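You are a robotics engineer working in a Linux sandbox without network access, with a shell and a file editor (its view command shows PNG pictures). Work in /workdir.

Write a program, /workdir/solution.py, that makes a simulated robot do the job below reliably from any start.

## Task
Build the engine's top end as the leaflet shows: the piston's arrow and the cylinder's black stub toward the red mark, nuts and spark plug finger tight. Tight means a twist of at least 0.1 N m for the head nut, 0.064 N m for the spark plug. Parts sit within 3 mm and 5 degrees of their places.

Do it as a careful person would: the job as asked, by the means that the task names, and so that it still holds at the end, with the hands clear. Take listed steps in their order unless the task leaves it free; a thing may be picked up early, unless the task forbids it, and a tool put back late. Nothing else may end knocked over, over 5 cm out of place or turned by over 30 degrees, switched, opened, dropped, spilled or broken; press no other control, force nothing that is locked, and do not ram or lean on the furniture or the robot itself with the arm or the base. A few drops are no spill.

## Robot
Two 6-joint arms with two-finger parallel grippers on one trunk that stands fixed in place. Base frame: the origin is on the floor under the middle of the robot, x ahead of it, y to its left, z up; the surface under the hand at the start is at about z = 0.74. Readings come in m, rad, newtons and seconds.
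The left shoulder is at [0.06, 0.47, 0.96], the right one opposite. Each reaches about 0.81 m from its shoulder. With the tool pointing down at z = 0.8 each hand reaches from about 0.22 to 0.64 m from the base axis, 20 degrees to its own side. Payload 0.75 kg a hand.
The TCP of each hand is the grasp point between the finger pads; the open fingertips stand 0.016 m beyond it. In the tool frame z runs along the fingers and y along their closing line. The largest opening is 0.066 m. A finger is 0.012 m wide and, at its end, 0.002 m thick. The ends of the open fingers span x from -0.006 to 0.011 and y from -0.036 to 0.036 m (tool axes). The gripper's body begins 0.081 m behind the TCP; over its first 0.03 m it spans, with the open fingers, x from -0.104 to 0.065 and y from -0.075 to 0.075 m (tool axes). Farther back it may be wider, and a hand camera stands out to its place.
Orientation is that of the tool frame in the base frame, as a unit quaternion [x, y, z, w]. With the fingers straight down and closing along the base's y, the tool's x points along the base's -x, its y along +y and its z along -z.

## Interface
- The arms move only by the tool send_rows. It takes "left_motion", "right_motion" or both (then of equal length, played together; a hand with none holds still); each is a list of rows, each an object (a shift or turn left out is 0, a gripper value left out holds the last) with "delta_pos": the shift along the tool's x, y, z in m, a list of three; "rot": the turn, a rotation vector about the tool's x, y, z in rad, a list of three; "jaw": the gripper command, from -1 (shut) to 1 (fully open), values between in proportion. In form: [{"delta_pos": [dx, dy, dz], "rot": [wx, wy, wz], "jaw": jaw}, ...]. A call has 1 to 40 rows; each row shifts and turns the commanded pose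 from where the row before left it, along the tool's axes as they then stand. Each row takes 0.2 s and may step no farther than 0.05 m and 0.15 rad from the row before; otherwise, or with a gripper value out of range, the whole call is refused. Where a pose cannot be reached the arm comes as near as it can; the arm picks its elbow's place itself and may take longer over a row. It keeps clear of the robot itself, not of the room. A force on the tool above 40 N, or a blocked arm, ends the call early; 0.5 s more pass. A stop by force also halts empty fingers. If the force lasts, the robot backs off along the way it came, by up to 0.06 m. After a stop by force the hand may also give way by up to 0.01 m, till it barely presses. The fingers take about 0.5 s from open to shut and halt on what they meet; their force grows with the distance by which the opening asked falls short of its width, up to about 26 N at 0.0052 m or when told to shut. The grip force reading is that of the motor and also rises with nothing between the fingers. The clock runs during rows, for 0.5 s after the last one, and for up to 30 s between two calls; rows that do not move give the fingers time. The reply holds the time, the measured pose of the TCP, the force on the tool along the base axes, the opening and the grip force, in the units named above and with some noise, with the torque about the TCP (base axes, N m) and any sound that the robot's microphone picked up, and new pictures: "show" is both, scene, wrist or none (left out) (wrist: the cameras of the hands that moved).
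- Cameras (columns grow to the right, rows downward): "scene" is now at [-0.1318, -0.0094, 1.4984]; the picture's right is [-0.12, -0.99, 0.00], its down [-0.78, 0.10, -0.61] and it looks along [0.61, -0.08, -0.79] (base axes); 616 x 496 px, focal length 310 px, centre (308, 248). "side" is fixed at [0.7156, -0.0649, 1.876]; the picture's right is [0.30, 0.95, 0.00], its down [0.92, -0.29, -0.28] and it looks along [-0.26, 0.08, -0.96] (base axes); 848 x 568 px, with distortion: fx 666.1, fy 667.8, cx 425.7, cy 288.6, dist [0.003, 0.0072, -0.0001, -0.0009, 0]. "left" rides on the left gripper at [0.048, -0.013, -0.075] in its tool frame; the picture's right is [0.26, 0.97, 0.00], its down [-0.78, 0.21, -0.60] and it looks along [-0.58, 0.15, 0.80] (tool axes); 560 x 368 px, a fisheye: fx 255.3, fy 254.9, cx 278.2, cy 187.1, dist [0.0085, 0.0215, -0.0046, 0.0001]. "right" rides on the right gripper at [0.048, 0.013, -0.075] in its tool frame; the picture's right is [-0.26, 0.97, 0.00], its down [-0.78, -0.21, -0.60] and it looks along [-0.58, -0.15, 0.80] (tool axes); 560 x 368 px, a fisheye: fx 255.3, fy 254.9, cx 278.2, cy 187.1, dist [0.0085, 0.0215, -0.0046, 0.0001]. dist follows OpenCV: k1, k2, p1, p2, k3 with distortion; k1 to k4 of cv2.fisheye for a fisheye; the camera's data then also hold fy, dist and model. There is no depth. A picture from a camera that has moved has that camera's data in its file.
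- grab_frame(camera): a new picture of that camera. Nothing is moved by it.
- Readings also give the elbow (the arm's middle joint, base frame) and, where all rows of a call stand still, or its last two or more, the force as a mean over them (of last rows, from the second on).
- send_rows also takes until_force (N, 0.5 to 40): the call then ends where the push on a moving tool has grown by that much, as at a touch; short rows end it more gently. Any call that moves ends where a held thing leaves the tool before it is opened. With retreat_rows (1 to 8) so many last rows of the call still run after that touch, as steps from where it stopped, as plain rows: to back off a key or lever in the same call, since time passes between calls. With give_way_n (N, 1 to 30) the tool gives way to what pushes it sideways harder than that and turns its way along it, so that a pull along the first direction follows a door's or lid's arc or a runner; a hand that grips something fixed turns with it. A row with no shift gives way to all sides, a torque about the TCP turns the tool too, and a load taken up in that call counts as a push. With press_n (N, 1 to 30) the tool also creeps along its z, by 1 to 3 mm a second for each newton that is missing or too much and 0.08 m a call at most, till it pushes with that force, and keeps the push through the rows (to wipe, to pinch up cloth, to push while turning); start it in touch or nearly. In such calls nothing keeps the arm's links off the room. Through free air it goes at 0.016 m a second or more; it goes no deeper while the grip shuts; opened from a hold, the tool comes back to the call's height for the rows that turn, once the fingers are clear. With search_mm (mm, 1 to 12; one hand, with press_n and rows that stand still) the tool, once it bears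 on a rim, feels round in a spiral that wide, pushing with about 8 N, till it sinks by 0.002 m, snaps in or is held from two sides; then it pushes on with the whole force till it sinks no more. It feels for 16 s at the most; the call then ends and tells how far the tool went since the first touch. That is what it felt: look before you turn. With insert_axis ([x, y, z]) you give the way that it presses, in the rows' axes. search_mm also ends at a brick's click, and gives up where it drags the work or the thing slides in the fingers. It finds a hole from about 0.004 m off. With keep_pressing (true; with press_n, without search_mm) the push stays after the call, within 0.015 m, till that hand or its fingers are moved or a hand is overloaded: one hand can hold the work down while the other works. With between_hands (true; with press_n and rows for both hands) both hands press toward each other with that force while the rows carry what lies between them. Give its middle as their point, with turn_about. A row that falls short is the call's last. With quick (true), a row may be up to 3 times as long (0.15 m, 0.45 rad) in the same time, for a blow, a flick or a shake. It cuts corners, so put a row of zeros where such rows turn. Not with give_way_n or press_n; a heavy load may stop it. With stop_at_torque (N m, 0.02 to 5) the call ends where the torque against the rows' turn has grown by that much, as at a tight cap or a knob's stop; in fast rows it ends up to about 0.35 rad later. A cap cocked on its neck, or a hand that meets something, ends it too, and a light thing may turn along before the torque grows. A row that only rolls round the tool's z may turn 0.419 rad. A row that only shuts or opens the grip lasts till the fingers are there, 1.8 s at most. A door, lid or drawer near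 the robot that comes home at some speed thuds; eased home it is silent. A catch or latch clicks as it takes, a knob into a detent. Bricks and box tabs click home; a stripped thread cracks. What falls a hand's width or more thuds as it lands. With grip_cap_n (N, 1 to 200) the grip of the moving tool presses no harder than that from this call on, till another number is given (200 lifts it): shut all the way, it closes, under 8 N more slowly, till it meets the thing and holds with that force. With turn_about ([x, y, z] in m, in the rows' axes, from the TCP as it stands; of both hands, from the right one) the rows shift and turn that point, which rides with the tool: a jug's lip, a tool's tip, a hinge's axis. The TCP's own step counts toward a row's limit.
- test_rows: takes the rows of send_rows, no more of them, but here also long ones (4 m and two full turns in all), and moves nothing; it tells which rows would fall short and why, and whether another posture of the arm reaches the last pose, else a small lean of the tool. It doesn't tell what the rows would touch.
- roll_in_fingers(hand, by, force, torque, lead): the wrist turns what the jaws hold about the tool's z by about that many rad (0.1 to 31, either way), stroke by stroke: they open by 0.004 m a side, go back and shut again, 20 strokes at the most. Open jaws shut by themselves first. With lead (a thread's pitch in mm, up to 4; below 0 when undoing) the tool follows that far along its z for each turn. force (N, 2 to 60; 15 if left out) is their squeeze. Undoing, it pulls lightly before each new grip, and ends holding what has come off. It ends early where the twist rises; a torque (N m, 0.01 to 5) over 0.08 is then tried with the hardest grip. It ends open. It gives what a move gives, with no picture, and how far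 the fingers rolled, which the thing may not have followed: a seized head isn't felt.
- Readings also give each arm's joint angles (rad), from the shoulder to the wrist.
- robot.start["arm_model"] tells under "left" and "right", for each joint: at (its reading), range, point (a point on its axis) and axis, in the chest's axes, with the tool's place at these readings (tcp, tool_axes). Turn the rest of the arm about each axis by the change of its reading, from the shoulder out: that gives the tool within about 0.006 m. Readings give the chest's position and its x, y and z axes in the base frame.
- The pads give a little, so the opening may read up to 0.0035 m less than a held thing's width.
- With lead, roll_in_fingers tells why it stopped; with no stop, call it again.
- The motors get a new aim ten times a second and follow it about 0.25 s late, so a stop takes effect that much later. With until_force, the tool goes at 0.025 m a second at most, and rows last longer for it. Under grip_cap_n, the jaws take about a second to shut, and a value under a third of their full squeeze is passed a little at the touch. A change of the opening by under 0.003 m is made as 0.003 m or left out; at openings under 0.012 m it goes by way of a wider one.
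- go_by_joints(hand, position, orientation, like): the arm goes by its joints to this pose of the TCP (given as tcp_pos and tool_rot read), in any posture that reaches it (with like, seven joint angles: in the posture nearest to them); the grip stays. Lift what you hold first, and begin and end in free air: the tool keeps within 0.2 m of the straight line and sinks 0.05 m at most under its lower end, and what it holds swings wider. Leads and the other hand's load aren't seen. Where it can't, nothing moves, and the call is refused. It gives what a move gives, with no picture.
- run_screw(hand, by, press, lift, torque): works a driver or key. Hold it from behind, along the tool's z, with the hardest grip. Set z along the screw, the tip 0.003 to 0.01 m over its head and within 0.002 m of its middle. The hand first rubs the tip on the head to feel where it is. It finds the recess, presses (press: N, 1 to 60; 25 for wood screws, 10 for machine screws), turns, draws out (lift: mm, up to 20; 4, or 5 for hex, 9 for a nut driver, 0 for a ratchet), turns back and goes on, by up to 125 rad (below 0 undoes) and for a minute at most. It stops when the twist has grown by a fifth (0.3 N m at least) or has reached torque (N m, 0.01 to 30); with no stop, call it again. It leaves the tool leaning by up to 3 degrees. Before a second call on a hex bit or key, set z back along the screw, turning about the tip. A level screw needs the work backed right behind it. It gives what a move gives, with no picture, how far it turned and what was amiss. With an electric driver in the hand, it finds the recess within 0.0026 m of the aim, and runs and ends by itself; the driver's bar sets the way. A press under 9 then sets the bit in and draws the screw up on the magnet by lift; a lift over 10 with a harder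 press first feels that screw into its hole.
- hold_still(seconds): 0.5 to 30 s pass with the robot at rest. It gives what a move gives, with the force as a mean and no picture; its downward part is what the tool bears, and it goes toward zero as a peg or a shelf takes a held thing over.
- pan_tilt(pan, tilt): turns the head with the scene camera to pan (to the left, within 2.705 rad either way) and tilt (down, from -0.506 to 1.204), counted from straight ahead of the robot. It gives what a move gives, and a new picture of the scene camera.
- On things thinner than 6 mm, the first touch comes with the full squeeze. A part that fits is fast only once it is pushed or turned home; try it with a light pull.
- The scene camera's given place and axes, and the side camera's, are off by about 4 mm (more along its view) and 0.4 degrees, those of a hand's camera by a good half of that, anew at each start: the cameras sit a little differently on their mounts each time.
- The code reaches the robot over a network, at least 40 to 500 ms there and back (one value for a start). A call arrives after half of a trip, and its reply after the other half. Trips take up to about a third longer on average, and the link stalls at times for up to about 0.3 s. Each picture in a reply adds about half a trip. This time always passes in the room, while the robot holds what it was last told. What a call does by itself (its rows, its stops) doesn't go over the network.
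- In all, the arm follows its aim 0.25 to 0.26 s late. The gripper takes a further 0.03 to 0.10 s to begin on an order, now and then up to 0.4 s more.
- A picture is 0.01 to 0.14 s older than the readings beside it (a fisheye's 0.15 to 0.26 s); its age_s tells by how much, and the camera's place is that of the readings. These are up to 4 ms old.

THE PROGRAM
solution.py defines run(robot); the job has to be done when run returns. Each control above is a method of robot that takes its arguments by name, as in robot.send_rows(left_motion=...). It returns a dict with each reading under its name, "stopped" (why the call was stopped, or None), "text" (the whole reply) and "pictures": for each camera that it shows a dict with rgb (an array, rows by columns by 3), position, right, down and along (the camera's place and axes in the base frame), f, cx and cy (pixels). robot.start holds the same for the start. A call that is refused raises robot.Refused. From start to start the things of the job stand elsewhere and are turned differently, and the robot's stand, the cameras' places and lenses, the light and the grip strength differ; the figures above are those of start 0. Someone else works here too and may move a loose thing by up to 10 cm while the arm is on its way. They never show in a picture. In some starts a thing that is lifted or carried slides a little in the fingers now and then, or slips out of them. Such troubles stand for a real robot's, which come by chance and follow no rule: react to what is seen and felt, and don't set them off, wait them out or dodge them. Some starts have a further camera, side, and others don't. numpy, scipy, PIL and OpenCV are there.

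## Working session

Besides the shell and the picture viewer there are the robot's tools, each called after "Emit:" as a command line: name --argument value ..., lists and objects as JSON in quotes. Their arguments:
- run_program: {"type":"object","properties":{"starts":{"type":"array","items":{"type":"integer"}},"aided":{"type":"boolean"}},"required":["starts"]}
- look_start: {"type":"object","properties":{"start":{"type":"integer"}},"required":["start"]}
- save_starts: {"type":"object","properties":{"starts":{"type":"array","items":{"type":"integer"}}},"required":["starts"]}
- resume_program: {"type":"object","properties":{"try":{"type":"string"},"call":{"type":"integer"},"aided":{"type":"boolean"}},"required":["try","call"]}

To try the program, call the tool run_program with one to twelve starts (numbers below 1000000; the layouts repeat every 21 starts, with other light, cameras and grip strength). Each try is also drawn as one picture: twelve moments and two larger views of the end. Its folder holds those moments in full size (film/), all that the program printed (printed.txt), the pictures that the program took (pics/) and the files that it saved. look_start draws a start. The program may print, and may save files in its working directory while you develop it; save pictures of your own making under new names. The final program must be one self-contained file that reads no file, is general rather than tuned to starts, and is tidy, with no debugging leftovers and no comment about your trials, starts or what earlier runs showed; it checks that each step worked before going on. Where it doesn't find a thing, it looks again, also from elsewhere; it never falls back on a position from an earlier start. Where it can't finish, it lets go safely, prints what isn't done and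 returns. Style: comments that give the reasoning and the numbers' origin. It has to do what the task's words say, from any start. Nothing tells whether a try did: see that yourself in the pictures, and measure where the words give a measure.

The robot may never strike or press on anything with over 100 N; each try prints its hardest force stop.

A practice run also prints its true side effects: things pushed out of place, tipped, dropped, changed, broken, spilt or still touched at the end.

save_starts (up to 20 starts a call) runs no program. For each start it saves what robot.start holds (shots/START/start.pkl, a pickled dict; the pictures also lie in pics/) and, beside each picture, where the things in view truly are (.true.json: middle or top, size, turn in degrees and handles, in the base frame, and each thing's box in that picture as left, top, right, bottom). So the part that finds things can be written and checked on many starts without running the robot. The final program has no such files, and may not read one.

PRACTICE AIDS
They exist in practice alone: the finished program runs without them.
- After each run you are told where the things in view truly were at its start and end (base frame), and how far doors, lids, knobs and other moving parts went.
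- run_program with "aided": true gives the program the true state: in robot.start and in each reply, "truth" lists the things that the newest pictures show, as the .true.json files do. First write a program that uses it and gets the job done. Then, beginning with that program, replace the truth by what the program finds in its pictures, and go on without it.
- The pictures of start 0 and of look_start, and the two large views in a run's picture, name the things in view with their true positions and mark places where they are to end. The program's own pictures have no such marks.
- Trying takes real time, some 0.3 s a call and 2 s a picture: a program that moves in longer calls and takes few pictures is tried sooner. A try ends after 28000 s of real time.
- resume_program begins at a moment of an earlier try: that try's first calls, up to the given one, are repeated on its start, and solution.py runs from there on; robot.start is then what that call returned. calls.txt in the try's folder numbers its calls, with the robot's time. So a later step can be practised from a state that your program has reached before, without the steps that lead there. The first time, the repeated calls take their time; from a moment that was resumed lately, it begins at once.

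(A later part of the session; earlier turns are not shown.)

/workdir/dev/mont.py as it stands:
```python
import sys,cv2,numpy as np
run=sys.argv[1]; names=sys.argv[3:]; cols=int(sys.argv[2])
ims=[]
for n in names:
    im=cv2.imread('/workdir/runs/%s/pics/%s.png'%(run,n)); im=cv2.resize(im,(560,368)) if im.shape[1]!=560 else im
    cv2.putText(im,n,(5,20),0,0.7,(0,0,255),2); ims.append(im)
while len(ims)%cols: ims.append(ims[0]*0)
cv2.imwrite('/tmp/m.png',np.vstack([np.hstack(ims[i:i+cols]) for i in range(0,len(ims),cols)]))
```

View /tmp/m.png

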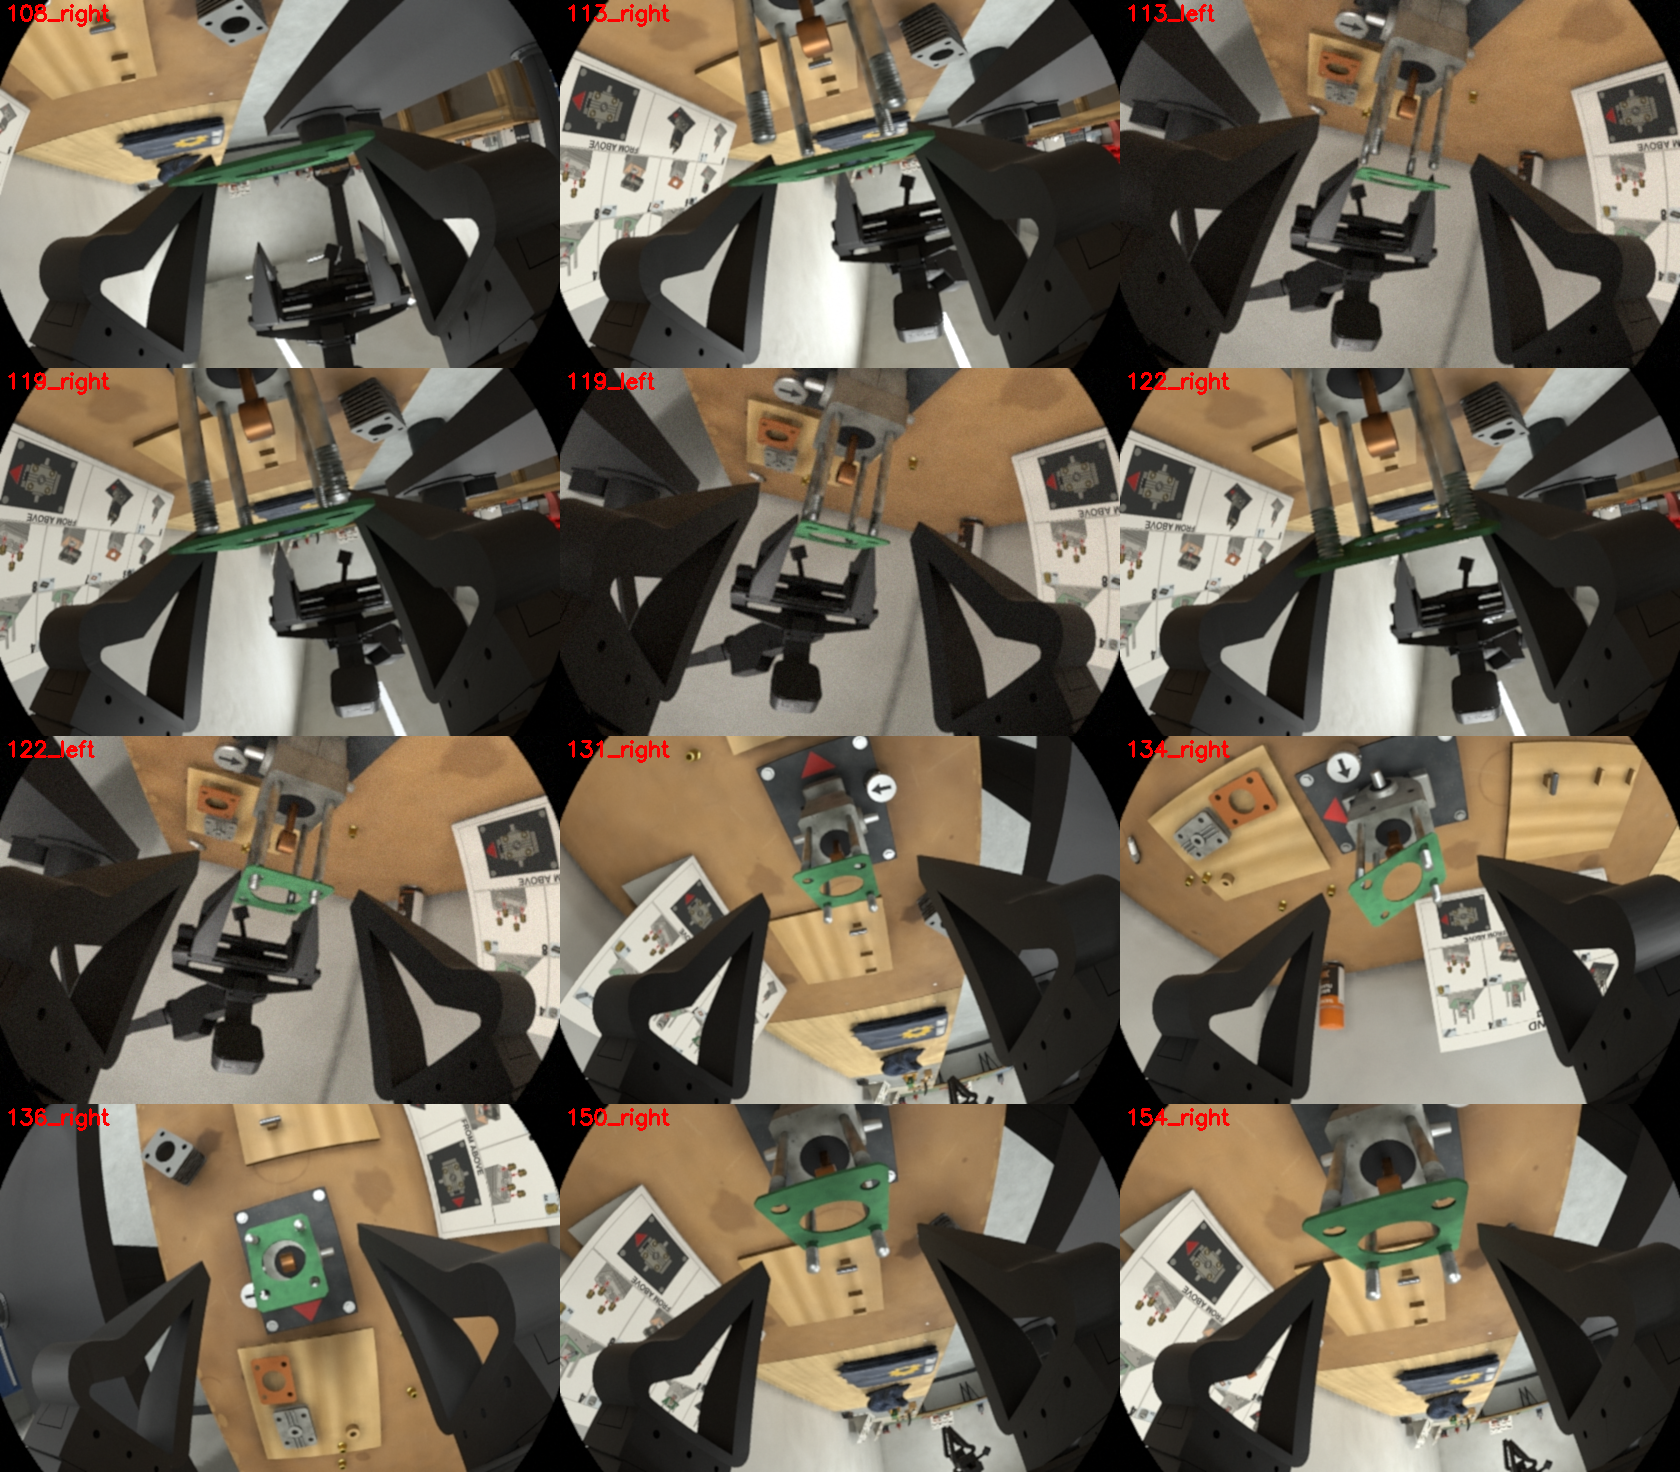

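```bash
cd /workdir; cat runs/029_start1001/printed.txt; cat src/k_find*; cat dev/main.py
```

```text
done: finding the parts
done: the base gasket
trouble: no clear way for the right arm
trouble: no clear way for the right arm
trouble: no clear way for the right arm
done: the piston
done: the wrist pin
done: the cylinder
done: the head gasket
done: the head
done: head nut 1
done: head nut 2
done: head nut 3
done: head nut 4
done: the spark plug

# ----------------------------------------------------------------------------------------------
# Finding things: the fixtures with the head's camera, the parts with those of the hands.
# ----------------------------------------------------------------------------------------------

HEAD_DOUBT = doubt(np.array([4, 4, 8]), 0.45)       # of the head's camera, as the interface tells
HEAD_POSES = [(0.0, 0.95), (-0.25, 1.0), (0.2, 0.85)]       # pan and tilt for further looks
WALL = Shape().prism(box(2000, 100, at=(0, -50)), 0, 1500, edges='').done()
SURE = 2                # the highest trust


def flat_doubt(mm, deg):
    """Of a thing that stands flat on the table."""
    return doubt(np.array([mm, mm, 0.3]), np.array([0.1, 0.1, deg]))


def all_round(marks, offset):
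    """Poses on the table that have their point `offset` (mm) under one of the marks."""
    return [T for x, y, _ in marks for T in pose((x, y, TABLE), spun(6)) @ pose(-np.r_[offset, 0] * MM)]


def nearest(poses, T):
    """The one of these poses that is turned least from T."""
    return poses[np.einsum('nij,ij->n', poses[:, :3, :3], T[:3, :3]).argmax()]


def apart(part, T, turns):
    """By how far, and by what angle, a part is from a pose, or from the nearest of its turns."""
    T = nearest(T @ turns, part.T)
    return norm(carry(T, part.shape.middle) - part.middle), norm(change_between(T, part.T)[3:])


class Finder(Rig):
    def __init__(self, robot):
        super().__init__(robot)
        self.head_camera = Frame(self.belief, np.eye(4), HEAD_DOUBT)
        self.bounds = None      # the least and the most x and y at which parts may lie

    def park(self, arm):
        if norm(arm.true_q - self.home(arm)) > 0.1:
            self.travel(arm, self.home(arm))

    def open_hand(self, arm):
        """Wide open, the fingers hide least from the hand's camera."""
        if arm.opening < FULL_OPENING - 0.006:
            if self.gaps(arm, arm.true_q[None], FULL_OPENING)[0] < 0.008:
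                self.park(arm)
            self.jaw(arm, FULL_OPENING)

    # -- The fixtures ----------------------------------------------------------------------------

    def survey(self):
        """Finds what stands on the table from the head; what is missing is looked for anew."""
        for arm in self.arms:
            self.park(arm)
        for turned in [None] + HEAD_POSES:
            reply = (self.robot.grab_frame(camera='scene') if turned is None
                     else self.robot.pan_tilt(pan=turned[0], tilt=turned[1]))
            self.read_overview(View(reply['pictures']['scene']))
            if all(thing.trust for thing in self.fixtures):
                return
        if not self.engine.trust:
            raise Trouble("the engine isn't to be seen")

    def read_overview(self, view):
        view.camera = self.head_camera
        view.camera.set(view.told, HEAD_DOUBT)
        if self.engine.trust:
            self.track(view, self.engine, 0.35)
        else:
            red, green, blue = np.moveaxis(view.soft, 2, 0)
            marks = [view.on_level(pixels.mean(0), TABLE + PLATE * MM)
                     for pixels in blobs((red > 1.9 * green) & (green < 1.45 * blue) & (red > 60), 6)]
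            marks = [mark for mark in marks if 0.25 < mark[0] < 0.75 and abs(mark[1]) < 0.5]
            if not self.find_fixture(view, self.engine, all_round(marks, (71.5, 0)), 2):
                return
            self.find_table(view)
        if not self.leaflet.trust:
            # It stands behind the engine, and faces the robot.
            guesses = [pose((self.engine.T[0, 3] + x, y, TABLE), rz(a * DEG))
                       for x in np.arange(0.12, 0.4, 0.03)
                       for y in np.arange(-0.3, 0.5, 0.05) for a in range(-30, 31, 5)]
            self.find_fixture(view, self.leaflet, guesses, 8, 1)
        for board, gasket in zip(self.boards, (BASE_GASKET, HEAD_GASKET)):
            if not board.trust:
                self.arrange(view)
                marks = Tints(view, self.bounds, self.engine.T).peaks(gasket)
                self.find_fixture(view, board, all_round(marks, GASKET_REST), 3)

    def find_fixture(self, view, thing, guesses, reach, spread=0):
        """Takes the best of these poses on the table, if its edges fit."""
        self.arrange(view, [thing])
        found = view.scan(thing.shape, [inv(view.T) @ T for T in guesses], reach, spread)
        fits = [view.fit(thing.shape, T, flat_doubt(10, 5), width=1.7) for _, T in found[:8]]
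        best = max(fits, key=lambda fit: fit.score * min(fit.count, 150), default=None)
        if best is not None and best.score > 0.4:
            T = view.T @ best.T
            thing.set(pose((*T[:2, 3], TABLE), rz(heading(T[:3, 0]))), flat_doubt(12, 3))
            thing.trust = SURE * self.track(view, thing, 0.35).good
        note('fixture', len(guesses), best and best.score, best and best.count, thing.T[:3, 3], heading(thing.T[:3, 0]) / DEG, thing.trust)  #D
        return thing.trust

    def find_table(self, view):
        """The table's near edge and, with the wall beside it, its right edge.  The floor under it
        takes on its hue, but is only half as red.  Its rim is wooden too, and seems to lie up to
        20 mm farther out.  It is 1.2 m wide, and no hand reaches beyond x = 0.78."""
        view.T = view.camera.T
        red, _, wood = hues(view)
        top = cv2.blur(red, (3, 3)) > 0.75 * np.percentile(red[wood], 75)
        places = view.on_level(max(blobs(top, 1), key=len), TABLE)
        near = np.percentile(places[np.abs(places[:, 1]) < 0.4, 0], 0.3)
        right = np.percentile(places[:, 1], 0.1)
        self.bounds = np.array([(near + 0.02, right + 0.02), (0.78, min(right + 1.16, 0.5))])
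        self.room.append((WALL, pose((0.5, right, 0))))

    def calibrate(self, arm):
        """Looks at the engine from several sides, which shows the errors of the arm's joints."""
        target = carry(self.engine.T, np.array([(*stud, z) for stud in STUDS for z in (20, 100, 170)]) * MM)
        rays, good = [], 0
        for distance, slope in ((0.3, 50), (0.24, 35), (0.24, 65), (0.22, 45), (0.3, 55), (0.26, 40)):
            view = good < 4 and self.look_from(arm, target, distance, slope, rays)
            if view:
                rays.append(view.camera.T[:3, 2])
                good += self.track(view, self.engine).good
        self.park(arm)
        if good < 2:
            raise Trouble("the %s hand's camera doesn't make out the engine" % arm.side)

    # -- The parts -------------------------------------------------------------------------------

    def adopt(self, view, part, fit):
        part.set(view.T @ fit.T, doubt_at(LYING_DOUBT, pose(-part.shape.middle)))
        self.accept(view, part, fit)
        part.trust = 1

    def over_engine(self, part):
        place = carry(inv(self.engine.T), part.middle)
        return norm(place[:2]) < 0.075 and place[2] > (DECK - 5) * MM

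    def tints(self, view, height=None):
        """The colours in a hand's picture, on the table or at a height over the engine."""
        arm = view.camera.parent
        view.blank(view.covered([(arm.shape, inv(arm.camera.local))], 2))
        self.arrange(view, self.loose + self.boards)
        bounds = self.bounds if height is None else self.engine.T[:2, 3] + np.array([[-0.07], [0.07]])
        return Tints(view, bounds, self.engine.T, height)

    def glance(self, view, chief=None):
        """Checks the loose parts that are in plain sight, and looks for those that are missing.
        The part `chief` is told afresh where it is thought to lie; that fit is returned."""
        for thing in [self.engine] + self.boards:
            if thing.trust:
                thing.loosen(flat_doubt(1, 0.3) * (thing is not self.engine))
                self.track(view, thing)
        tints, told = self.tints(view), None
        if self.boards[1].trust:
            tints.take(PLUG_RING, inv(view.T) @ self.boards[1].T)       # it looks much like a nut
        for part in self.loose:
            if part is not chief:
                if tints.in_sight(part.shape, inv(view.T) @ part.T):
                    part.trust = min(part.trust + (1 if self.track(view, part).good else -1), SURE)
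                if part.trust:
                    tints.take(part.shape, inv(view.T) @ part.T)
        if chief is not None:
            round_it = self.tints(view, chief.middle[2]) if self.over_engine(chief) else tints
            told = round_it.recognise(chief.kind, chief.middle, 0.85)       # it may stand before another
            if told.surplus > -GRACE:
                tints.take(chief.shape, told.T)
        for kind in PROOF:
            missing = [part for part in self.parts if part.kind is kind and not part.trust]
            missing.sort(key=lambda part: -part.grace)
            for place in tints.peaks(kind) if missing else ():
                # The plug's body passes for the pin, which belongs on the other board.
                doubtful = (kind is PIN and not self.part(PLUG).trust
                            and norm(place - self.boards[0].middle) > 0.2)
                if missing and not doubtful and norm(place - view.T[:3, 3]) < SIGHT:
                    fit = tints.recognise(kind, place)
                    if fit.surplus + missing[0].grace > 0:
                        self.adopt(view, missing[0], fit)
                        note('  spotted', view.pic.get('name'), kind.name, '%.2f' % fit.score, truth_off(self, missing[0]))  #D
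                        tints.take(missing.pop(0).shape, fit.T)
        return told

    def cover(self, arm, q, cells, blocking=()):
        """How well, from 0 to 1, the hand's camera sees each cell of the table from each posture."""
        cameras = tool_pose(arm.side, q) @ arm.camera.local
        local = carry(inv(cameras), cells)
        distance = np.linalg.norm(local, axis=2)
        quality = ramp(SIGHT - distance, 0, 0.12) * arm.lens.shows(arm.lens.pixel(local))
        # At slopes under 40 degrees things hide each other.
        quality *= cameras[:, None, 2, 3] - TABLE > np.sin(40 * DEG) * distance
        for shape, T in blocking:
            for row, camera in zip(quality, cameras):
                row[shape.hides(carry(inv(T), camera[:3, 3]), carry(inv(T), cells), 0.004)] = 0
        return quality

    def outlooks(self, arm):
        """Postures with the hand 0.2 m over the table, clear of anything that may lie there."""
        places = [np.array([x, y, TABLE + 0.2]) for x in np.arange(0.22, 0.66, 0.07)
                  for y in np.arange(-0.54, 0.5, 0.08)]
        q = joints_for(arm.side, np.array([
            pose(p, rz(heading(p - SHOULDER[arm.side]) + a * DEG) @ ry(-pitch * DEG) @ DOWN)
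            for p in places for a in (-50, 0, 50) for pitch in (-10, 15, 35)]))
        q = q[arm.strain(q) < 2.5]
        return q[clearance(arm.side, q, FULL_OPENING, self.obstacles(arm, other_arm=False)) > 0.025]

    def search(self, wanted, pictures):
        """Looks over the table until these parts are found, first round where they last were.
        Each picture is taken from where most of what is still unseen is in sight."""
        if all(part.trust for part in wanted):
            return
        x, y = np.meshgrid(*(np.arange(a, b, 0.02) for a, b in self.bounds.T))
        cells = np.c_[x.ravel(), y.ravel(), np.full(x.size, TABLE + 0.015)]
        # Parts are laid out round the engine, and moved or dropped by 0.1 m at most.
        unseen = np.exp(-(np.linalg.norm(cells - self.engine.T[:3, 3], axis=1) / 0.5) ** 2)
        for part in wanted:
            unseen += 10 * (np.linalg.norm((cells - part.middle)[:, :2], axis=1) < 0.13) * (not part.trust)
        postures = {arm: self.outlooks(arm) for arm in self.arms if arm.held is None}
        # By chance, a second search looks from other places than the first.
        qualities = {arm: self.cover(arm, q, cells) * RANDOM.uniform(0.7, 1, (len(q), 1))
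                     for arm, q in postures.items()}
        last = None
        for _ in range(pictures):
            tall, options = [(t.shape, t.T) for t in self.things if t.shape.high[2] > 0.03], []
            for arm, quality in qualities.items():
                few = np.argsort(-quality @ unseen)[:30]
                quality[few] = np.minimum(quality[few], self.cover(arm, postures[arm][few], cells, tall))
                options += [(quality[k] @ unseen * (1 if arm is last else 0.6), arm, k) for k in few]
            _, last, k = max(options, key=lambda option: option[0])
            self.park(self.other(last))
            self.open_hand(last)
            self.travel(last, postures[last][k])
            self.glance(*self.shoot(last))
            if all(part.trust for part in wanted):
                return
            unseen *= 1 - 0.8 * qualities[last][k]
            qualities[last][k] *= 0.3

    def look_from(self, arm, points, distance, slope, unlike):
        """A picture of these points, or None if the hand can't get a look at them."""
        cost, q = self.vantage(arm, points, distance, slope * DEG, unlike)
        if np.isfinite(cost):
            self.travel(arm, q)
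            return self.shoot(arm)[0]

    def looker(self, points, distance):
        """The free hand that can best look at these points; the other gets out of its way."""
        arm = min((arm for arm in self.arms if arm.held is None),
                  key=lambda arm: 4 * norm(points.mean(0) - SHOULDER[arm.side])
                  + self.vantage(arm, points, distance, 55 * DEG)[0])
        self.park(self.other(arm))
        self.open_hand(arm)
        return arm

    def search_engine(self, part):
        """Looks for a lost part on the engine, at all heights from the studs' ends to the deck."""
        ends = carry(self.engine.T, np.array([(*stud, STUD_TOP) for stud in STUDS]) * MM)
        arm, rays = self.looker(ends, 0.2), []
        for slope in (65, 50, 75):
            view = not part.trust and self.look_from(arm, ends, 0.2, slope, rays)
            if view:
                rays.append(view.camera.T[:3, 2])
                self.track(view, self.engine, 0.38)
                fits, highest = [], STUD_TOP * MM + min(part.shape.middle[2], 0.027)
                for height in TABLE + np.arange(highest, DECK * MM, -0.0132):
                    tints = self.tints(view, height)
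                    fits += [tints.recognise(part.kind, place) for place in tints.peaks(part.kind)[:2]]
                best = max(fits, key=lambda fit: fit.surplus, default=None)
                note('  on engine', view.pic.get('name'), part.kind.name, np.array([f.surplus for f in fits]), best and best.count and carry(inv(self.engine.T) @ view.T, best.T[:3, 3]) / MM)  #D
                if best is not None and best.surplus + part.grace > 0:
                    self.adopt(view, part, best)

    def inspect(self, part):
        """Looks closely from different sides, until two looks agree on how a part lies.  One of
        them has to prove what it is; the other may fall a little short of that."""
        kind, distance = part.kind, 0.115 + part.shape.radius * 1.2
        arm = self.looker(carry(part.T, kind.skin), distance)
        turns = pose(R=spun(180)) if kind in EVIDENCE else kind.turns
        rays, misses, agreeing = [], 0, []
        for slope in (55, 45, 65, 40, 55, 70):
            view = misses < 3 and self.look_from(arm, carry(part.T, kind.skin), distance, slope, rays[-2:])
            if not view:
                break
            rays.append(unit(part.middle - view.camera.T[:3, 3]))
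            fit = self.glance(view, part)
            note('  inspect', view.pic.get('name'), kind.name, '%.2f' % fit.score, '%+.2f' % fit.surplus, fit.count and np.array(apart(part, view.T @ fit.T, turns)) / [MM, DEG])  #D
            if fit.surplus < -GRACE:
                misses += 1
                continue
            shift, angle = apart(part, view.T @ fit.T, turns)
            agreeing = agreeing * (shift < 0.008 and angle < 35 * DEG) + [fit.surplus]
            if len(agreeing) > 1 and max(agreeing) + part.grace > 0 and self.track(view, part).good:
                part.trust, part.grace = SURE, 0.0
                return self.refine(arm, part, view)
            self.adopt(view, part, fit)
        part.trust = 0

    def facing(self, view, part):
        """Above 0 if a part faces the way that it is believed to, and below if it is turned round."""
        self.arrange(view, [part])
        return EVIDENCE[part.kind](view, inv(view.T) @ part.T)

    def refine(self, arm, part, view):
        """Makes sure of what a part's edges hardly show."""
        up = part.T[2, :3]
        if part.kind is NUT and up[2] > np.cos(12 * DEG):
            # It stands on its flange, and so is more level than any picture can tell.
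            self.belief.tell(part, np.eye(6)[3:5], [-up[1], up[0]], [0.002] * 2)
        if part.kind in GASKETS and up[2] > np.cos(3 * DEG):
            # So does a gasket that has fallen flat on the table or on a board.
            for below in np.array([TABLE, TABLE + BOARD * MM]) - part.T[2, 3]:
                if abs(below) < 2.5 * MM:
                    self.belief.tell(part, np.eye(6)[2:5], [below, -up[1], up[0]], [0.2 * MM, 0.002, 0.002])
        if part.kind is PISTON and self.facing(view, part) < -0.2:
            part.set(part.T @ HALF_TURN, doubt(0.7, 2))
        if part.kind is CYLINDER:
            T, evidence = part.T, self.facing(view, part)
            end = np.sign((SHOULDER[arm.side] - part.middle) @ T[:3, 0])
            for end, slope in ((end, 65), (-end, 65), (end, 45), (-end, 45), (end, 80)):
                points = carry(T, np.array([(end * x, 0, 21) for x in (45, 58)]) * MM)
                # Seen from across its length, the stub stands out from the body.
                lengthwise = [3 * T[:3, 0], -3 * T[:3, 0]]
                view = abs(evidence) < 0.8 and self.look_from(arm, points, 0.16, slope, lengthwise)
                if view:
                    self.track(view, part)
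                    evidence += self.facing(view, part)
                    note('stub', view.pic.get('name'), end, evidence, truth_off(self, part))  #D
            if evidence < 0:
                part.set(part.T @ HALF_TURN, doubt(0.7, 0.5))

    def locate(self, part):
        """Finds out just how a loose part lies now, wherever it has got to."""
        for _ in range(4):
            # The tall parts are wanted too, for the hand is to come down among them.
            self.search([part] + [self.part(kind) for kind in (CYLINDER, PISTON, HEAD)], 18)
            if not part.trust and self.over_engine(part):
                self.search_engine(part)
            if not part.trust:
                # It may have been taken for another part, so all are looked for anew.
                for other in self.loose:
                    other.trust = 0
                self.search(self.parts, 18)
            if part.trust:
                self.inspect(part)
            if part.trust:
                return
            part.grace = min(part.grace + GRACE / 3, GRACE)
        raise Trouble("the %s isn't to be found" % part.kind.name)
RESUME=None
def main(robot):
    job=restore(robot,*RESUME) if RESUME else Job(robot)
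    if not RESUME: job.next=0
    if len(TODO)>1: globals()[TODO[1]](job)
    steps=job.steps()
    while job.next<min(len(steps),int(TODO[0])):
        name,step=steps[job.next]; note('=====',name)
        if not job.attempt(step,4): note('GAVE UP',name); print('GAVE UP',name); break
        job.next+=1; snapshot(job,'s%d'%job.next)
    for arm in job.arms: job.attempt(lambda: job.clear_off(arm),3)

def later(job):
    for a in job.arms: vars(a).pop("play",0); vars(a).pop("lead",0); vars(a).pop("weight",0); a.read(job.robot.start); a.halt(); a.way_out=None
def lost_piston(job):
    later(job); p=job.part(PISTON); p.set(pose((0.44,-0.17,0.8)),LYING_DOUBT); p.trust=0
def lost_nut(job):
    later(job); a=job.right; p=min((p for p in job.parts if p.kind is NUT and p.parent is None),key=lambda p:-99 if not any(norm(t['centre']-p.middle)<0.02 for t in DEV['truth']['last']) else 0)
    p.set(pose(carry(a.T,TIP)-0.009*Z,rz(heading(a.T[:3,1])+np.pi/2)),LYING_DOUBT); p.trust=0; a.way_out=a.T@APPROACH[-1]
def pinch(job):
    arm=job.right; part=job.part(HEAD_GASKET); kind=part.kind
    job.fetch(part,arm,kind.costs)
    spot=job.free_spots(part,[arm])[0]; T=pose(spot,rz(heading(spot-SHOULDER['right'])))
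    T=nearest(T@kind.turns,part.T); note('spot',spot)
    job.travel(arm,joints_for('right',shifted(T,0.03*Z)@inv(part.local))); job.settle(arm,shifted(T,0.012*Z)@inv(part.local),-Z,2*MM,tries=3); job.let_go(arm,T,doubt(3,3))
    for pitch,force in ((0,2),(0,6),(20,4),(40,4),(20,0.5)):
        job.locate(part); note('lies',part.T[:3,3],truth_off(job,part))
        G=np.array([g[0] for g in grips([(0,0,0)],(0,180),[pitch],0,58)]); tools=part.T@G
        tools=shifted(tools,5*MM*np.sin(pitch*DEG)*Z)
        c=posture_costs(arm,shifted(tools,0.004*Z)[:,None]@APPROACH,0.066,job.obstacles(arm,[part])); k=c.argmin(); note('costs',c)
        if np.isinf(c[k]): continue
        job.jaw(arm,0.066); job.travel(arm,joints_for('right',shifted(tools[k],0.04*Z)))
        for h in (0.025,0.008):
            job.settle(arm,shifted(tools[k],h*Z),-Z,1*MM,tries=3); job.track(*job.shoot(arm),part,0.36)
            tools=shifted(part.T@G,5*MM*np.sin(pitch*DEG)*Z)
        job.slide(arm,shifted(tools[k],-0.001*Z),-force*Z); note('down',mmdeg(change_between(tools[k],arm.T)))
        job.jaw(arm,0,10); job.send({arm:[{}]*2}); note('pinch',pitch,force,arm.opening,mmdeg(change_between(tools[k],arm.T)),job.reply['right_contact_force'])
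        job.slide(arm,shifted(arm.T,0.025*Z)); job.shoot(arm); note('lifted',arm.opening,truth_off(job,part))
        job.slide(arm,shifted(tools[k],0.002*Z)); job.jaw(arm,0.066); job.slide(arm,shifted(tools[k],0.05*Z),pace=2*GENTLE)
        part.loosen(doubt(3,3))

def flat(job):
    later(job); p=job.part(HEAD_GASKET); p.set(pose((0.58,-0.37,0.8)),LYING_DOUBT); p.trust=0
    job.attempt(lambda: job.stack(p,DECK,STUD_TOP,8),4)

def lost_sheet(job):
    later(job); p=job.part(HEAD_GASKET); p.set(job.engine.T@pose((0.004,0.002,0.178)),LYING_DOUBT); p.trust=0
```

```bash
cd /workdir; grep -n "GASKET\|SHEET\|STUD\|^TIP\|^FINGER\|^PITCHES\|^PINCH" src/d_parts.py src/e_arm.py src/a_geom.py| cut -c1-200; sed -n '/^def grips/,/^PARTS/p' src/d_parts.py; ls runs/029_start1001/pics | grep png | sed 's/.png//' | tr '\n' ' ' | cut -c1-1100
```

```text
src/d_parts.py:10:DECK, EYE, STUD_TOP = 92.2, 125.3, 172.8    # heights of the deck, the rod's eye and the studs' ends
src/d_parts.py:11:STUDS = [(26.0 * a, 20.5 * b) for a in (1, -1) for b in (1, -1)]
src/d_parts.py:12:SHEET = 1.2                                 # thickness of a gasket
src/d_parts.py:15:GASKET_REST = (-60, -55)                    # where on its board a gasket lies, on two blocks
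src/d_parts.py:23:    for stud in STUDS:
src/d_parts.py:31:    for a, b in np.sign(STUDS):
src/d_parts.py:33:    for a, b in np.sign(STUDS):
src/d_parts.py:40:    for stud in STUDS:
src/d_parts.py:41:        s.prism(ring(7.2, 32, stud), DECK, STUD_TOP - 2, edges='s')
src/d_parts.py:42:        s.prism(ring(7.2, 32, stud), STUD_TOP - 2, STUD_TOP, edges='tso', taper=0.65)
src/d_parts.py:49:    s = Shape().prism(OUTLINE, 0, SHEET, edges='t').mark(ring(bore), SHEET, dark=0)
src/d_parts.py:50:    return pierced(s, SHEET, 8.8, 0).done()
src/d_parts.py:109:        s.prism(box(12, 36, at=np.add(GASKET_REST, (x, 0))), BOARD, 22, edges='')
src/d_parts.py:127:FINGER = np.array([[8.39, 16.46], [-1.54, 16.13], [-25.8, -51], [19.7, -41]])       # x and z
src/d_parts.py:129:TIP = np.array([3.4, 0, 16.3]) * MM
src/d_parts.py:205:PITCHES, ALL_PITCHES = range(-35, 56, 5), range(-130, 131, 10)
src/d_parts.py:206:SHEET_GRIPS = [grips([(x, 0, SHEET / 2)], (0, 180), PITCHES, 4, 58, (x / 20) ** 2)
src/d_parts.py:210:PINCH = 20.0
src/d_parts.py:211:SHEET_GRIPS += [grips([(0, 0, 0)], (0, 180), [pitch], 0, 58, PINCH + abs(pitch)) for pitch in (-3, 0, 3, 6)]
src/d_parts.py:213:BASE_GASKET = Kind('base gasket', gasket_shape(37.8), 'green', spun(180), [spun(6, 180)],
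src/d_parts.py:214:                   *SHEET_GRIPS, squeeze=10)
src/d_parts.py:215:HEAD_GASKET = Kind('head gasket', gasket_shape(36.5), 'copper', spun(180), [spun(6, 180)],
src/d_parts.py:216:                   *SHEET_GRIPS, squeeze=10)
src/d_parts.py:238:GASKETS = (BASE_GASKET, HEAD_GASKET)
src/d_parts.py:239:PARTS = [CYLINDER, HEAD, BASE_GASKET, HEAD_GASKET, PISTON, PLUG, PIN] + [NUT] * len(STUDS)
def grips(points, azimuths, pitches, bite, width, cost=0.0):
    """Grips in a part's frame: fingers down on a point, pitched about their closing line, then
    turned about the part's z.  The fingertips go `bite` mm beyond the point."""
    pad = pose(bite * MM * Z - TIP)
    return [(pose(np.array(point) * MM, rz(a * DEG) @ ry(-p * DEG) @ DOWN) @ pad, width * MM, cost)
            for point in points for a in azimuths for p in pitches]


class Kind:
    """What is known of a kind of part: its shape and colour, the turns that leave it the same, the
    ways it may lie, its grips (tool pose, width between the fingers, and how poor a grip it is),
    the force to hold it with, and its weight as the shoulder's sag tells it, both in N."""

    def __init__(self, name, shape, colour, turns, rests, *grips, squeeze=200, weight=0.0, walls=None):
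        self.name, self.shape, self.colour, self.walls = name, shape, colour, walls or shape
        self.squeeze, self.weight = squeeze, weight
        self.turns, self.rests = pose(R=turns), pose(R=np.vstack(rests)) @ pose(-shape.middle)
        self.grips, self.widths, self.costs = map(np.array, zip(*sum(grips, [])))
        self.openings = np.minimum(self.widths + 0.014, FULL_OPENING)
        points = np.vstack([shape.corners, shape.point])
        self.skin = points[np.unique(np.rint(points / 0.012), axis=0, return_index=True)[1]]


def spun(step, span=360):
    return rz(np.arange(0, span, step) * DEG)


def lying(rolls):
    """On its side, with these turns about its own axis, and pointing any way."""
    return np.vstack(spun(12)[:, None] @ ry(np.pi / 2) @ rolls)


PITCHES, ALL_PITCHES = range(-35, 56, 5), range(-130, 131, 10)
SHEET_GRIPS = [grips([(x, 0, SHEET / 2)], (0, 180), PITCHES, 4, 58, (x / 20) ** 2)
               for x in (-24, -12, 0, 12, 24)]
# A gasket that has fallen flat is caught by the very ends of upright fingers, pressed on the top
# beside it.  That hold only does to carry it to an edge.
PINCH = 20.0
SHEET_GRIPS += [grips([(0, 0, 0)], (0, 180), [pitch], 0, 58, PINCH + abs(pitch)) for pitch in (-3, 0, 3, 6)]
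# Held edge to edge, a gasket gets a light squeeze, so that it doesn't buckle.
BASE_GASKET = Kind('base gasket', gasket_shape(37.8), 'green', spun(180), [spun(6, 180)],
                   *SHEET_GRIPS, squeeze=10)
HEAD_GASKET = Kind('head gasket', gasket_shape(36.5), 'copper', spun(180), [spun(6, 180)],
                   *SHEET_GRIPS, squeeze=10)
PISTON = Kind('piston', piston_shape(), 'grey', spun(360),
              [spun(12), lying(spun(45)), spun(12, 180) @ rx(np.pi)],
              grips([(0, 0, 28.5)], range(0, 360, 10), range(-20, 66, 5), 2.5, 35.4),
              grips([(0, 0, 7)], range(0, 360, 15), range(115, 236, 10), 2.5, 35.4, 3.5), weight=0.5)
PIN = Kind('pin', pin_shape(), 'grey', np.vstack(spun(180)[:, None] @ rx(np.arange(0, 360, 15) * DEG)),
           [spun(10, 180)], grips([(-11, 0, 0), (11, 0, 0)], (0, 180), range(-35, 66, 5), 2.5, 10))
CYLINDER = Kind('cylinder', cylinder_shape(), 'grey', spun(360), [spun(6)],
                grips([(0, 0, 45)], (0, 180), PITCHES, 10, 58),
                grips([(-28.9, 0, 55), (28.9, 0, 55)], (90, 270), range(-15, 51, 5), 8, 23, 3.0),
                weight=3.3, walls=cylinder_walls())
HEAD = Kind('head', head_shape(), 'grey', spun(180), [spun(6, 180)],
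            *(grips([(x, 0, 11)], (0, 180), PITCHES, 3, 58, (x / 10) ** 2) for x in (-10, 0, 10)),
            *(grips([(0, 0, HEAD_TOP + 1.8 + 5 * abs(np.sin(p * DEG)))], range(0, 360, 10), [p], 0, 22.2, 3.0)
              for p in range(-60, 71, 5)), weight=1.3)
NUT = Kind('nut', nut_shape(), 'brass', spun(60),
           [spun(10, 60), lying(spun(30, 60)), spun(15, 60) @ rx(np.pi)],
           grips([(0, 0, 11)], range(0, 360, 60), ALL_PITCHES, 2, 13),
           grips([(0, 0, 10)], range(30, 360, 60), ALL_PITCHES, 2, 15, 2.0))
PLUG = Kind('plug', plug_shape(), 'grey', spun(60), [lying(spun(30, 60))],
            grips([(0, 0, 22)], range(0, 360, 60), ALL_PITCHES, 2.5, 16),
            grips([(0, 0, 35)], range(0, 360, 15), range(-110, 111, 10), 3, 12.2, 0.5))
GASKETS = (BASE_GASKET, HEAD_GASKET)
PARTS = [CYLINDER, HEAD, BASE_GASKET, HEAD_GASKET, PISTON, PLUG, PIN] + [NUT] * len(STUDS)
000_left 000_right 000_scene 000_side 004_scene 007_left 010_left 013_left 016_left 020_right 023_right 026_right 029_right 033_right 036_right 039_right 042_right 046_left 049_left 056_left 061_left 069_left 072_left 078_right 080_right 090_right 095_left 095_right 1007_left 1007_right 104_left 104_right 106_left 106_right 115_left 115_right 120_left 120_right 124_left 126_left 131_left 135_left 143_left 153_left 155_left 161_right 166_right 172_right 176_left 176_right 180_left 180_right 182_left 182_right 185_left 185_right 189_left 189_right 192_left 195_left 199_left 203_left 210_left 214_left 214_right 215_left 215_right 221_left 221_right 223_left 223_right 225_left 225_right 229_left 229_right 238_left 238_right 240_left 240_right 244_left 244_right 248_left 250_left 252_left 254_left 260_right 263_right 272_right 275_left 275_right 279_left 279_right 282_left 282_right 288_left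 288_right 292_left 292_right 296_right 298_right 302_right 306_right 313_right 317_left 317_right 324_left 324_right 329_left 329_right 335_left 335_right 340_left 340_right 342_left 342_right 344_lef
```

```bash
cd /workdir; python dev/mont.py 029_start1001 3 120_right 120_left 124_left 126_left 131_left 135_left 143_left 153_left 155_left 161_right 166_right 172_right; sed -n 104,165p runs/029_start1001/calls.txt | tr '\n' ';' | sed 's/ s send_rows//g'
```

```text
104 310.8;105 312.6;106 314.0;107 316.6;108 318.9;109 327.3;110 328.5;111 333.2;112 336.9;113 339.4;114 340.8;115 342.1;116 345.3;117 346.8;118 351.5;119 352.7;120 358.3;121 359.6;122 365.1;123 366.4;124 370.8;125 374.4;126 375.6;127 378.9;128 382.5;129 386.1;130 387.3;131 390.2;132 392.1;133 393.6;134 396.1;135 398.7;136 399.9;137 405.9;138 411.1;139 412.2;140 416.5;141 421.9;142 425.9;143 427.0;144 430.4;145 431.6;146 435.0;147 436.2;148 439.0;149 441.4;150 444.4;151 445.5;152 450.7;153 454.6;154 455.7;155 461.6;156 462.8;157 464.8;158 470.4;159 472.7;160 474.0;161 477.1;162 480.3;163 483.5;164 484.6;165 487.2;
```

View /tmp/m.png

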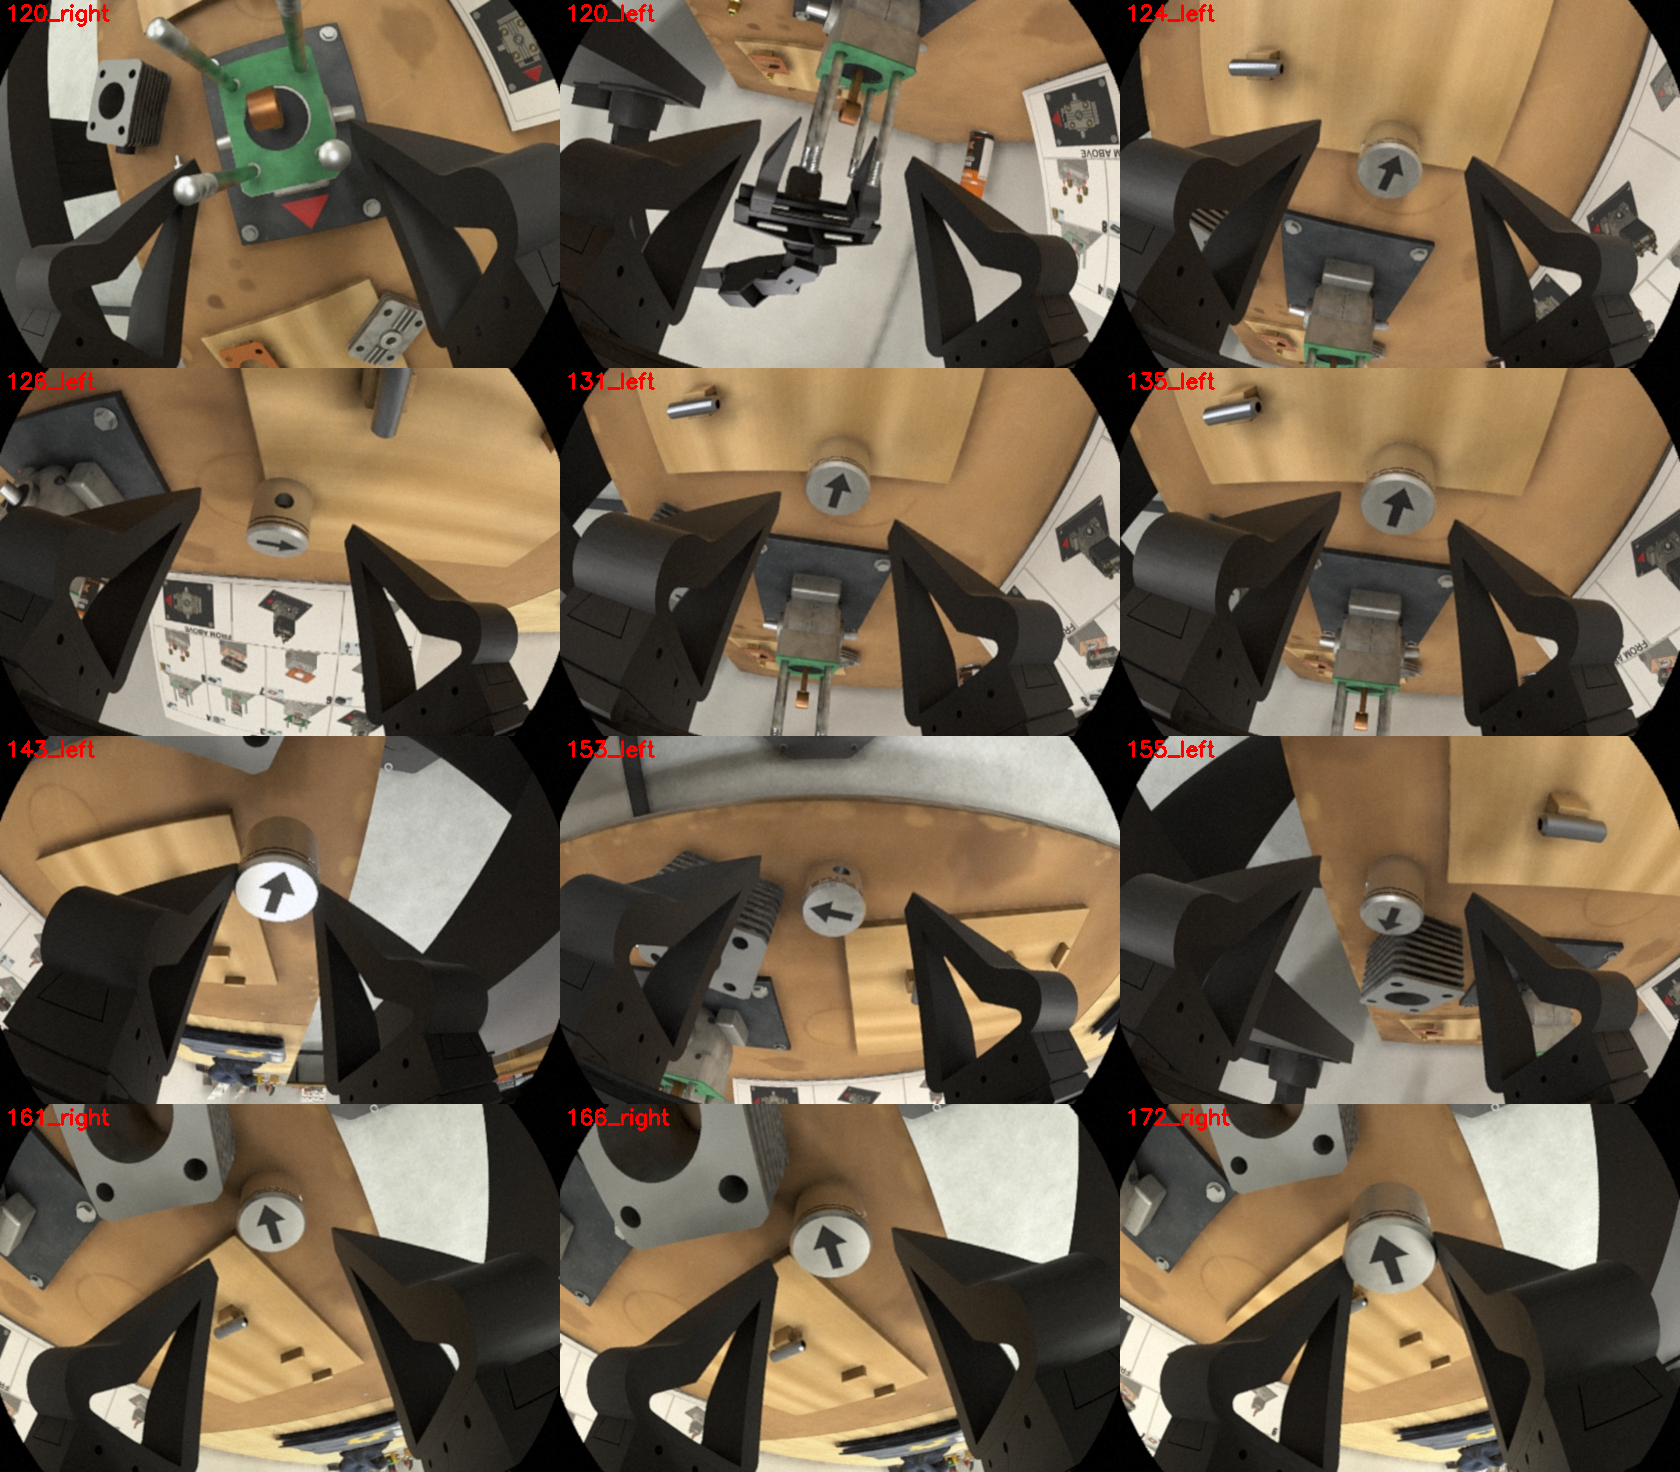

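```bash
cd /workdir; cat runs/029_start1009/printed.txt | head -8; cat runs/029_start1010/printed.txt | head -8; grep -h "sticks\|doesn't go in\|wrong way\|no clear way" runs/02[5-8]_*/notes.txt | cut -c1-120; for s in 1009 1010; do ls runs/029_start$s/pics | grep png | sed 's/.png//' | sort -n | awk -F_ '$1>195 && $1<400' | tr '\n' ' '; echo; done; sed -n '/^def stub_evidence/,/^EVIDENCE/p' src/j_spot.py; grep -n "EVIDENCE =" -B45 src/j_spot.py | head -70
```

```text
done: finding the parts
done: the base gasket
done: the piston
done: the wrist pin
trouble: the cylinder is the wrong way round
done: the cylinder
done: the head gasket
done: the head
done: finding the parts
done: the base gasket
done: the piston
done: the wrist pin
trouble: the cylinder is the wrong way round
done: the cylinder
done: the head gasket
done: the head
 211  680 TROUBLE the piston sticks on its way in
200_left 200_right 201_left 201_right 206_left 206_right 211_left 211_right 213_left 213_right 218_left 218_right 223_left 223_right 230_left 230_right 235_left 235_right 238_left 238_right 242_left 245_left 247_left 251_left 253_left 263_left 272_left 274_left 276_left 278_left 280_left 286_right 290_right 296_right 300_left 300_right 305_left 305_right 307_left 307_right 316_left 316_right 320_left 320_right 325_right 330_right 339_right 348_right 350_right 352_right 354_right 356_right 361_right 364_right 370_right 373_left 373_right 380_left 380_right 382_left 382_right 390_left 390_right 394_left 394_right 397_right 
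197_left 197_right 203_left 203_right 209_left 209_right 215_left 215_right 219_left 219_right 222_left 222_right 224_left 224_right 228_left 228_right 231_left 233_left 236_left 238_left 240_left 242_left 244_left 247_left 249_left 251_left 255_left 259_left 266_left 276_left 278_left 283_left 285_left 293_left 297_left 297_right 298_left 298_right 303_left 303_right 307_left 307_right 309_left 309_right 311_left 311_right 315_left 315_right 325_left 325_right 332_left 332_right 335_left 335_right 338_right 341_right 343_right 347_right 350_right 358_right 363_left 363_right 371_left 371_right 377_left 377_right 382_left 382_right 387_left 387_right 389_left 389_right 397_left 397_right 
def stub_evidence(view, T):
    """Up to 0.5 for each end that speaks for a cylinder at T having its stub at +x, as much below
    0 for each that speaks against it.

    Fins in the shade are as dark as the stub, so it is only looked for where it would stand out
    from the body.  There it is a third as bright as what lies beyond it, and bare table 0.85 times.
    """
    eye, evidence = inv(T)[:3, 3], 0.0
    disc = np.vstack([ring(d, 2 * d, (0, 20.5)) for d in (4, 8, 12, 16)])
    for end in (1, -1):
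        patches = []
        for xs in (np.arange(42, 49, 0.5), np.arange(54, 62, 0.5)):
            points = np.vstack([np.insert(disc, 0, end * x, axis=1) for x in xs]) * MM
            free = ~CYLINDER.walls.hides(eye, 2 * points - eye, 1 * MM) & view.sees(carry(T, points), 2 * MM)
            u, v = np.unique(np.rint(view.pixel(carry(T, points[free]))).astype(int), axis=0).T
            patches.append(view.soft[v, u].mean(1) + 1)
        pixels = min(map(len, patches))
        if pixels:
            darker = np.log(np.percentile(patches[1], 80) / np.median(patches[0]))
            evidence += end * np.clip(darker - 0.6, -0.5, 0.5) * min(pixels / 25, 1)
    return evidence


def arrow_evidence(view, T):
    """Up to 1 if a piston at T has its arrow toward +x, and down to -1 if toward -x: the barbs
    are dark, and the crown beside the shaft is bright."""
    barbs = np.array([(x, side * y, 34) for x, y in ((3, 4), (3, 5.5), (5, 4)) for side in (-1, 1)]) * MM
    barbs, blanks = (carry(T, points) for points in (barbs, barbs * [-1, 1.3, 1]))
    seen = view.sees(barbs, 1 * MM) & view.sees(blanks, 1 * MM)
    if not seen.any() or -unit(barbs[0]) @ T[:3, 2] < 0.25:
        return 0.0
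    dark, bright = (sample(view.soft, view.pixel(points[seen])).mean() + 1 for points in (barbs, blanks))
    return float(np.clip(3 * np.log(bright / dark), -1, 1) * seen.mean())


EVIDENCE = {CYLINDER: stub_evidence, PISTON: arrow_evidence}        # these two have a way to face
103-        fits = [view.fit(shape, T, doubt_at(doubt(4, 8), inv(centred)), width=1.7) for _, T in found[:6]]
104-        if not fits:
105-            return Fit(None, None, 0.0, 0)
106-        fit = max(fits, key=lambda f: f.score + 0.3 * self.filling(kind, f.T))
107-        if fit.count and self.in_sight(shape, fit.T, overlap):
108-            # Glare takes the colour from a metal and blur takes its edges, so either makes up for the other.
109-            fit.surplus = fit.score + 0.4 * self.filling(kind, fit.T) - PROOF[kind]
110-        return fit
111-
112-
113-def stub_evidence(view, T):
114-    """Up to 0.5 for each end that speaks for a cylinder at T having its stub at +x, as much below
115-    0 for each that speaks against it.
116-
117-    Fins in the shade are as dark as the stub, so it is only looked for where it would stand out
118-    from the body.  There it is a third as bright as what lies beyond it, and bare table 0.85 times.
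119-    """
120-    eye, evidence = inv(T)[:3, 3], 0.0
121-    disc = np.vstack([ring(d, 2 * d, (0, 20.5)) for d in (4, 8, 12, 16)])
122-    for end in (1, -1):
123-        patches = []
124-        for xs in (np.arange(42, 49, 0.5), np.arange(54, 62, 0.5)):
125-            points = np.vstack([np.insert(disc, 0, end * x, axis=1) for x in xs]) * MM
126-            free = ~CYLINDER.walls.hides(eye, 2 * points - eye, 1 * MM) & view.sees(carry(T, points), 2 * MM)
127-            u, v = np.unique(np.rint(view.pixel(carry(T, points[free]))).astype(int), axis=0).T
128-            patches.append(view.soft[v, u].mean(1) + 1)
129-        pixels = min(map(len, patches))
130-        if pixels:
131-            darker = np.log(np.percentile(patches[1], 80) / np.median(patches[0]))
132-            evidence += end * np.clip(darker - 0.6, -0.5, 0.5) * min(pixels / 25, 1)
133-    return evidence
134-
135-
136-def arrow_evidence(view, T):
137-    """Up to 1 if a piston at T has its arrow toward +x, and down to -1 if toward -x: the barbs
138-    are dark, and the crown beside the shaft is bright."""
139-    barbs = np.array([(x, side * y, 34) for x, y in ((3, 4), (3, 5.5), (5, 4)) for side in (-1, 1)]) * MM
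140-    barbs, blanks = (carry(T, points) for points in (barbs, barbs * [-1, 1.3, 1]))
141-    seen = view.sees(barbs, 1 * MM) & view.sees(blanks, 1 * MM)
142-    if not seen.any() or -unit(barbs[0]) @ T[:3, 2] < 0.25:
143-        return 0.0
144-    dark, bright = (sample(view.soft, view.pixel(points[seen])).mean() + 1 for points in (barbs, blanks))
145-    return float(np.clip(3 * np.log(bright / dark), -1, 1) * seen.mean())
146-
147-
148:EVIDENCE = {CYLINDER: stub_evidence, PISTON: arrow_evidence}        # these two have a way to face
```

```bash
cd /workdir; python dev/mont.py 029_start1009 4 251_left 253_left 272_left 274_left 276_left 278_left 280_left 286_right 300_left 300_right 320_left 320_right 325_right 330_right 352_right 373_left; cp /tmp/m.png /tmp/m1.png;  python dev/mont.py 029_start1010 4 311_left 311_right 315_left 325_right 335_left 338_right 341_right 343_right 347_right 350_right 358_right 363_left 363_right 371_right 397_left 397_right; python -c "
import cv2
for f in ('/tmp/m1.png','/tmp/m.png'):
    im=cv2.imread(f); cv2.imwrite(f,cv2.resize(im,None,fx=0.75,fy=0.75,interpolation=cv2.INTER_AREA))"
```

```text
(no output)
```

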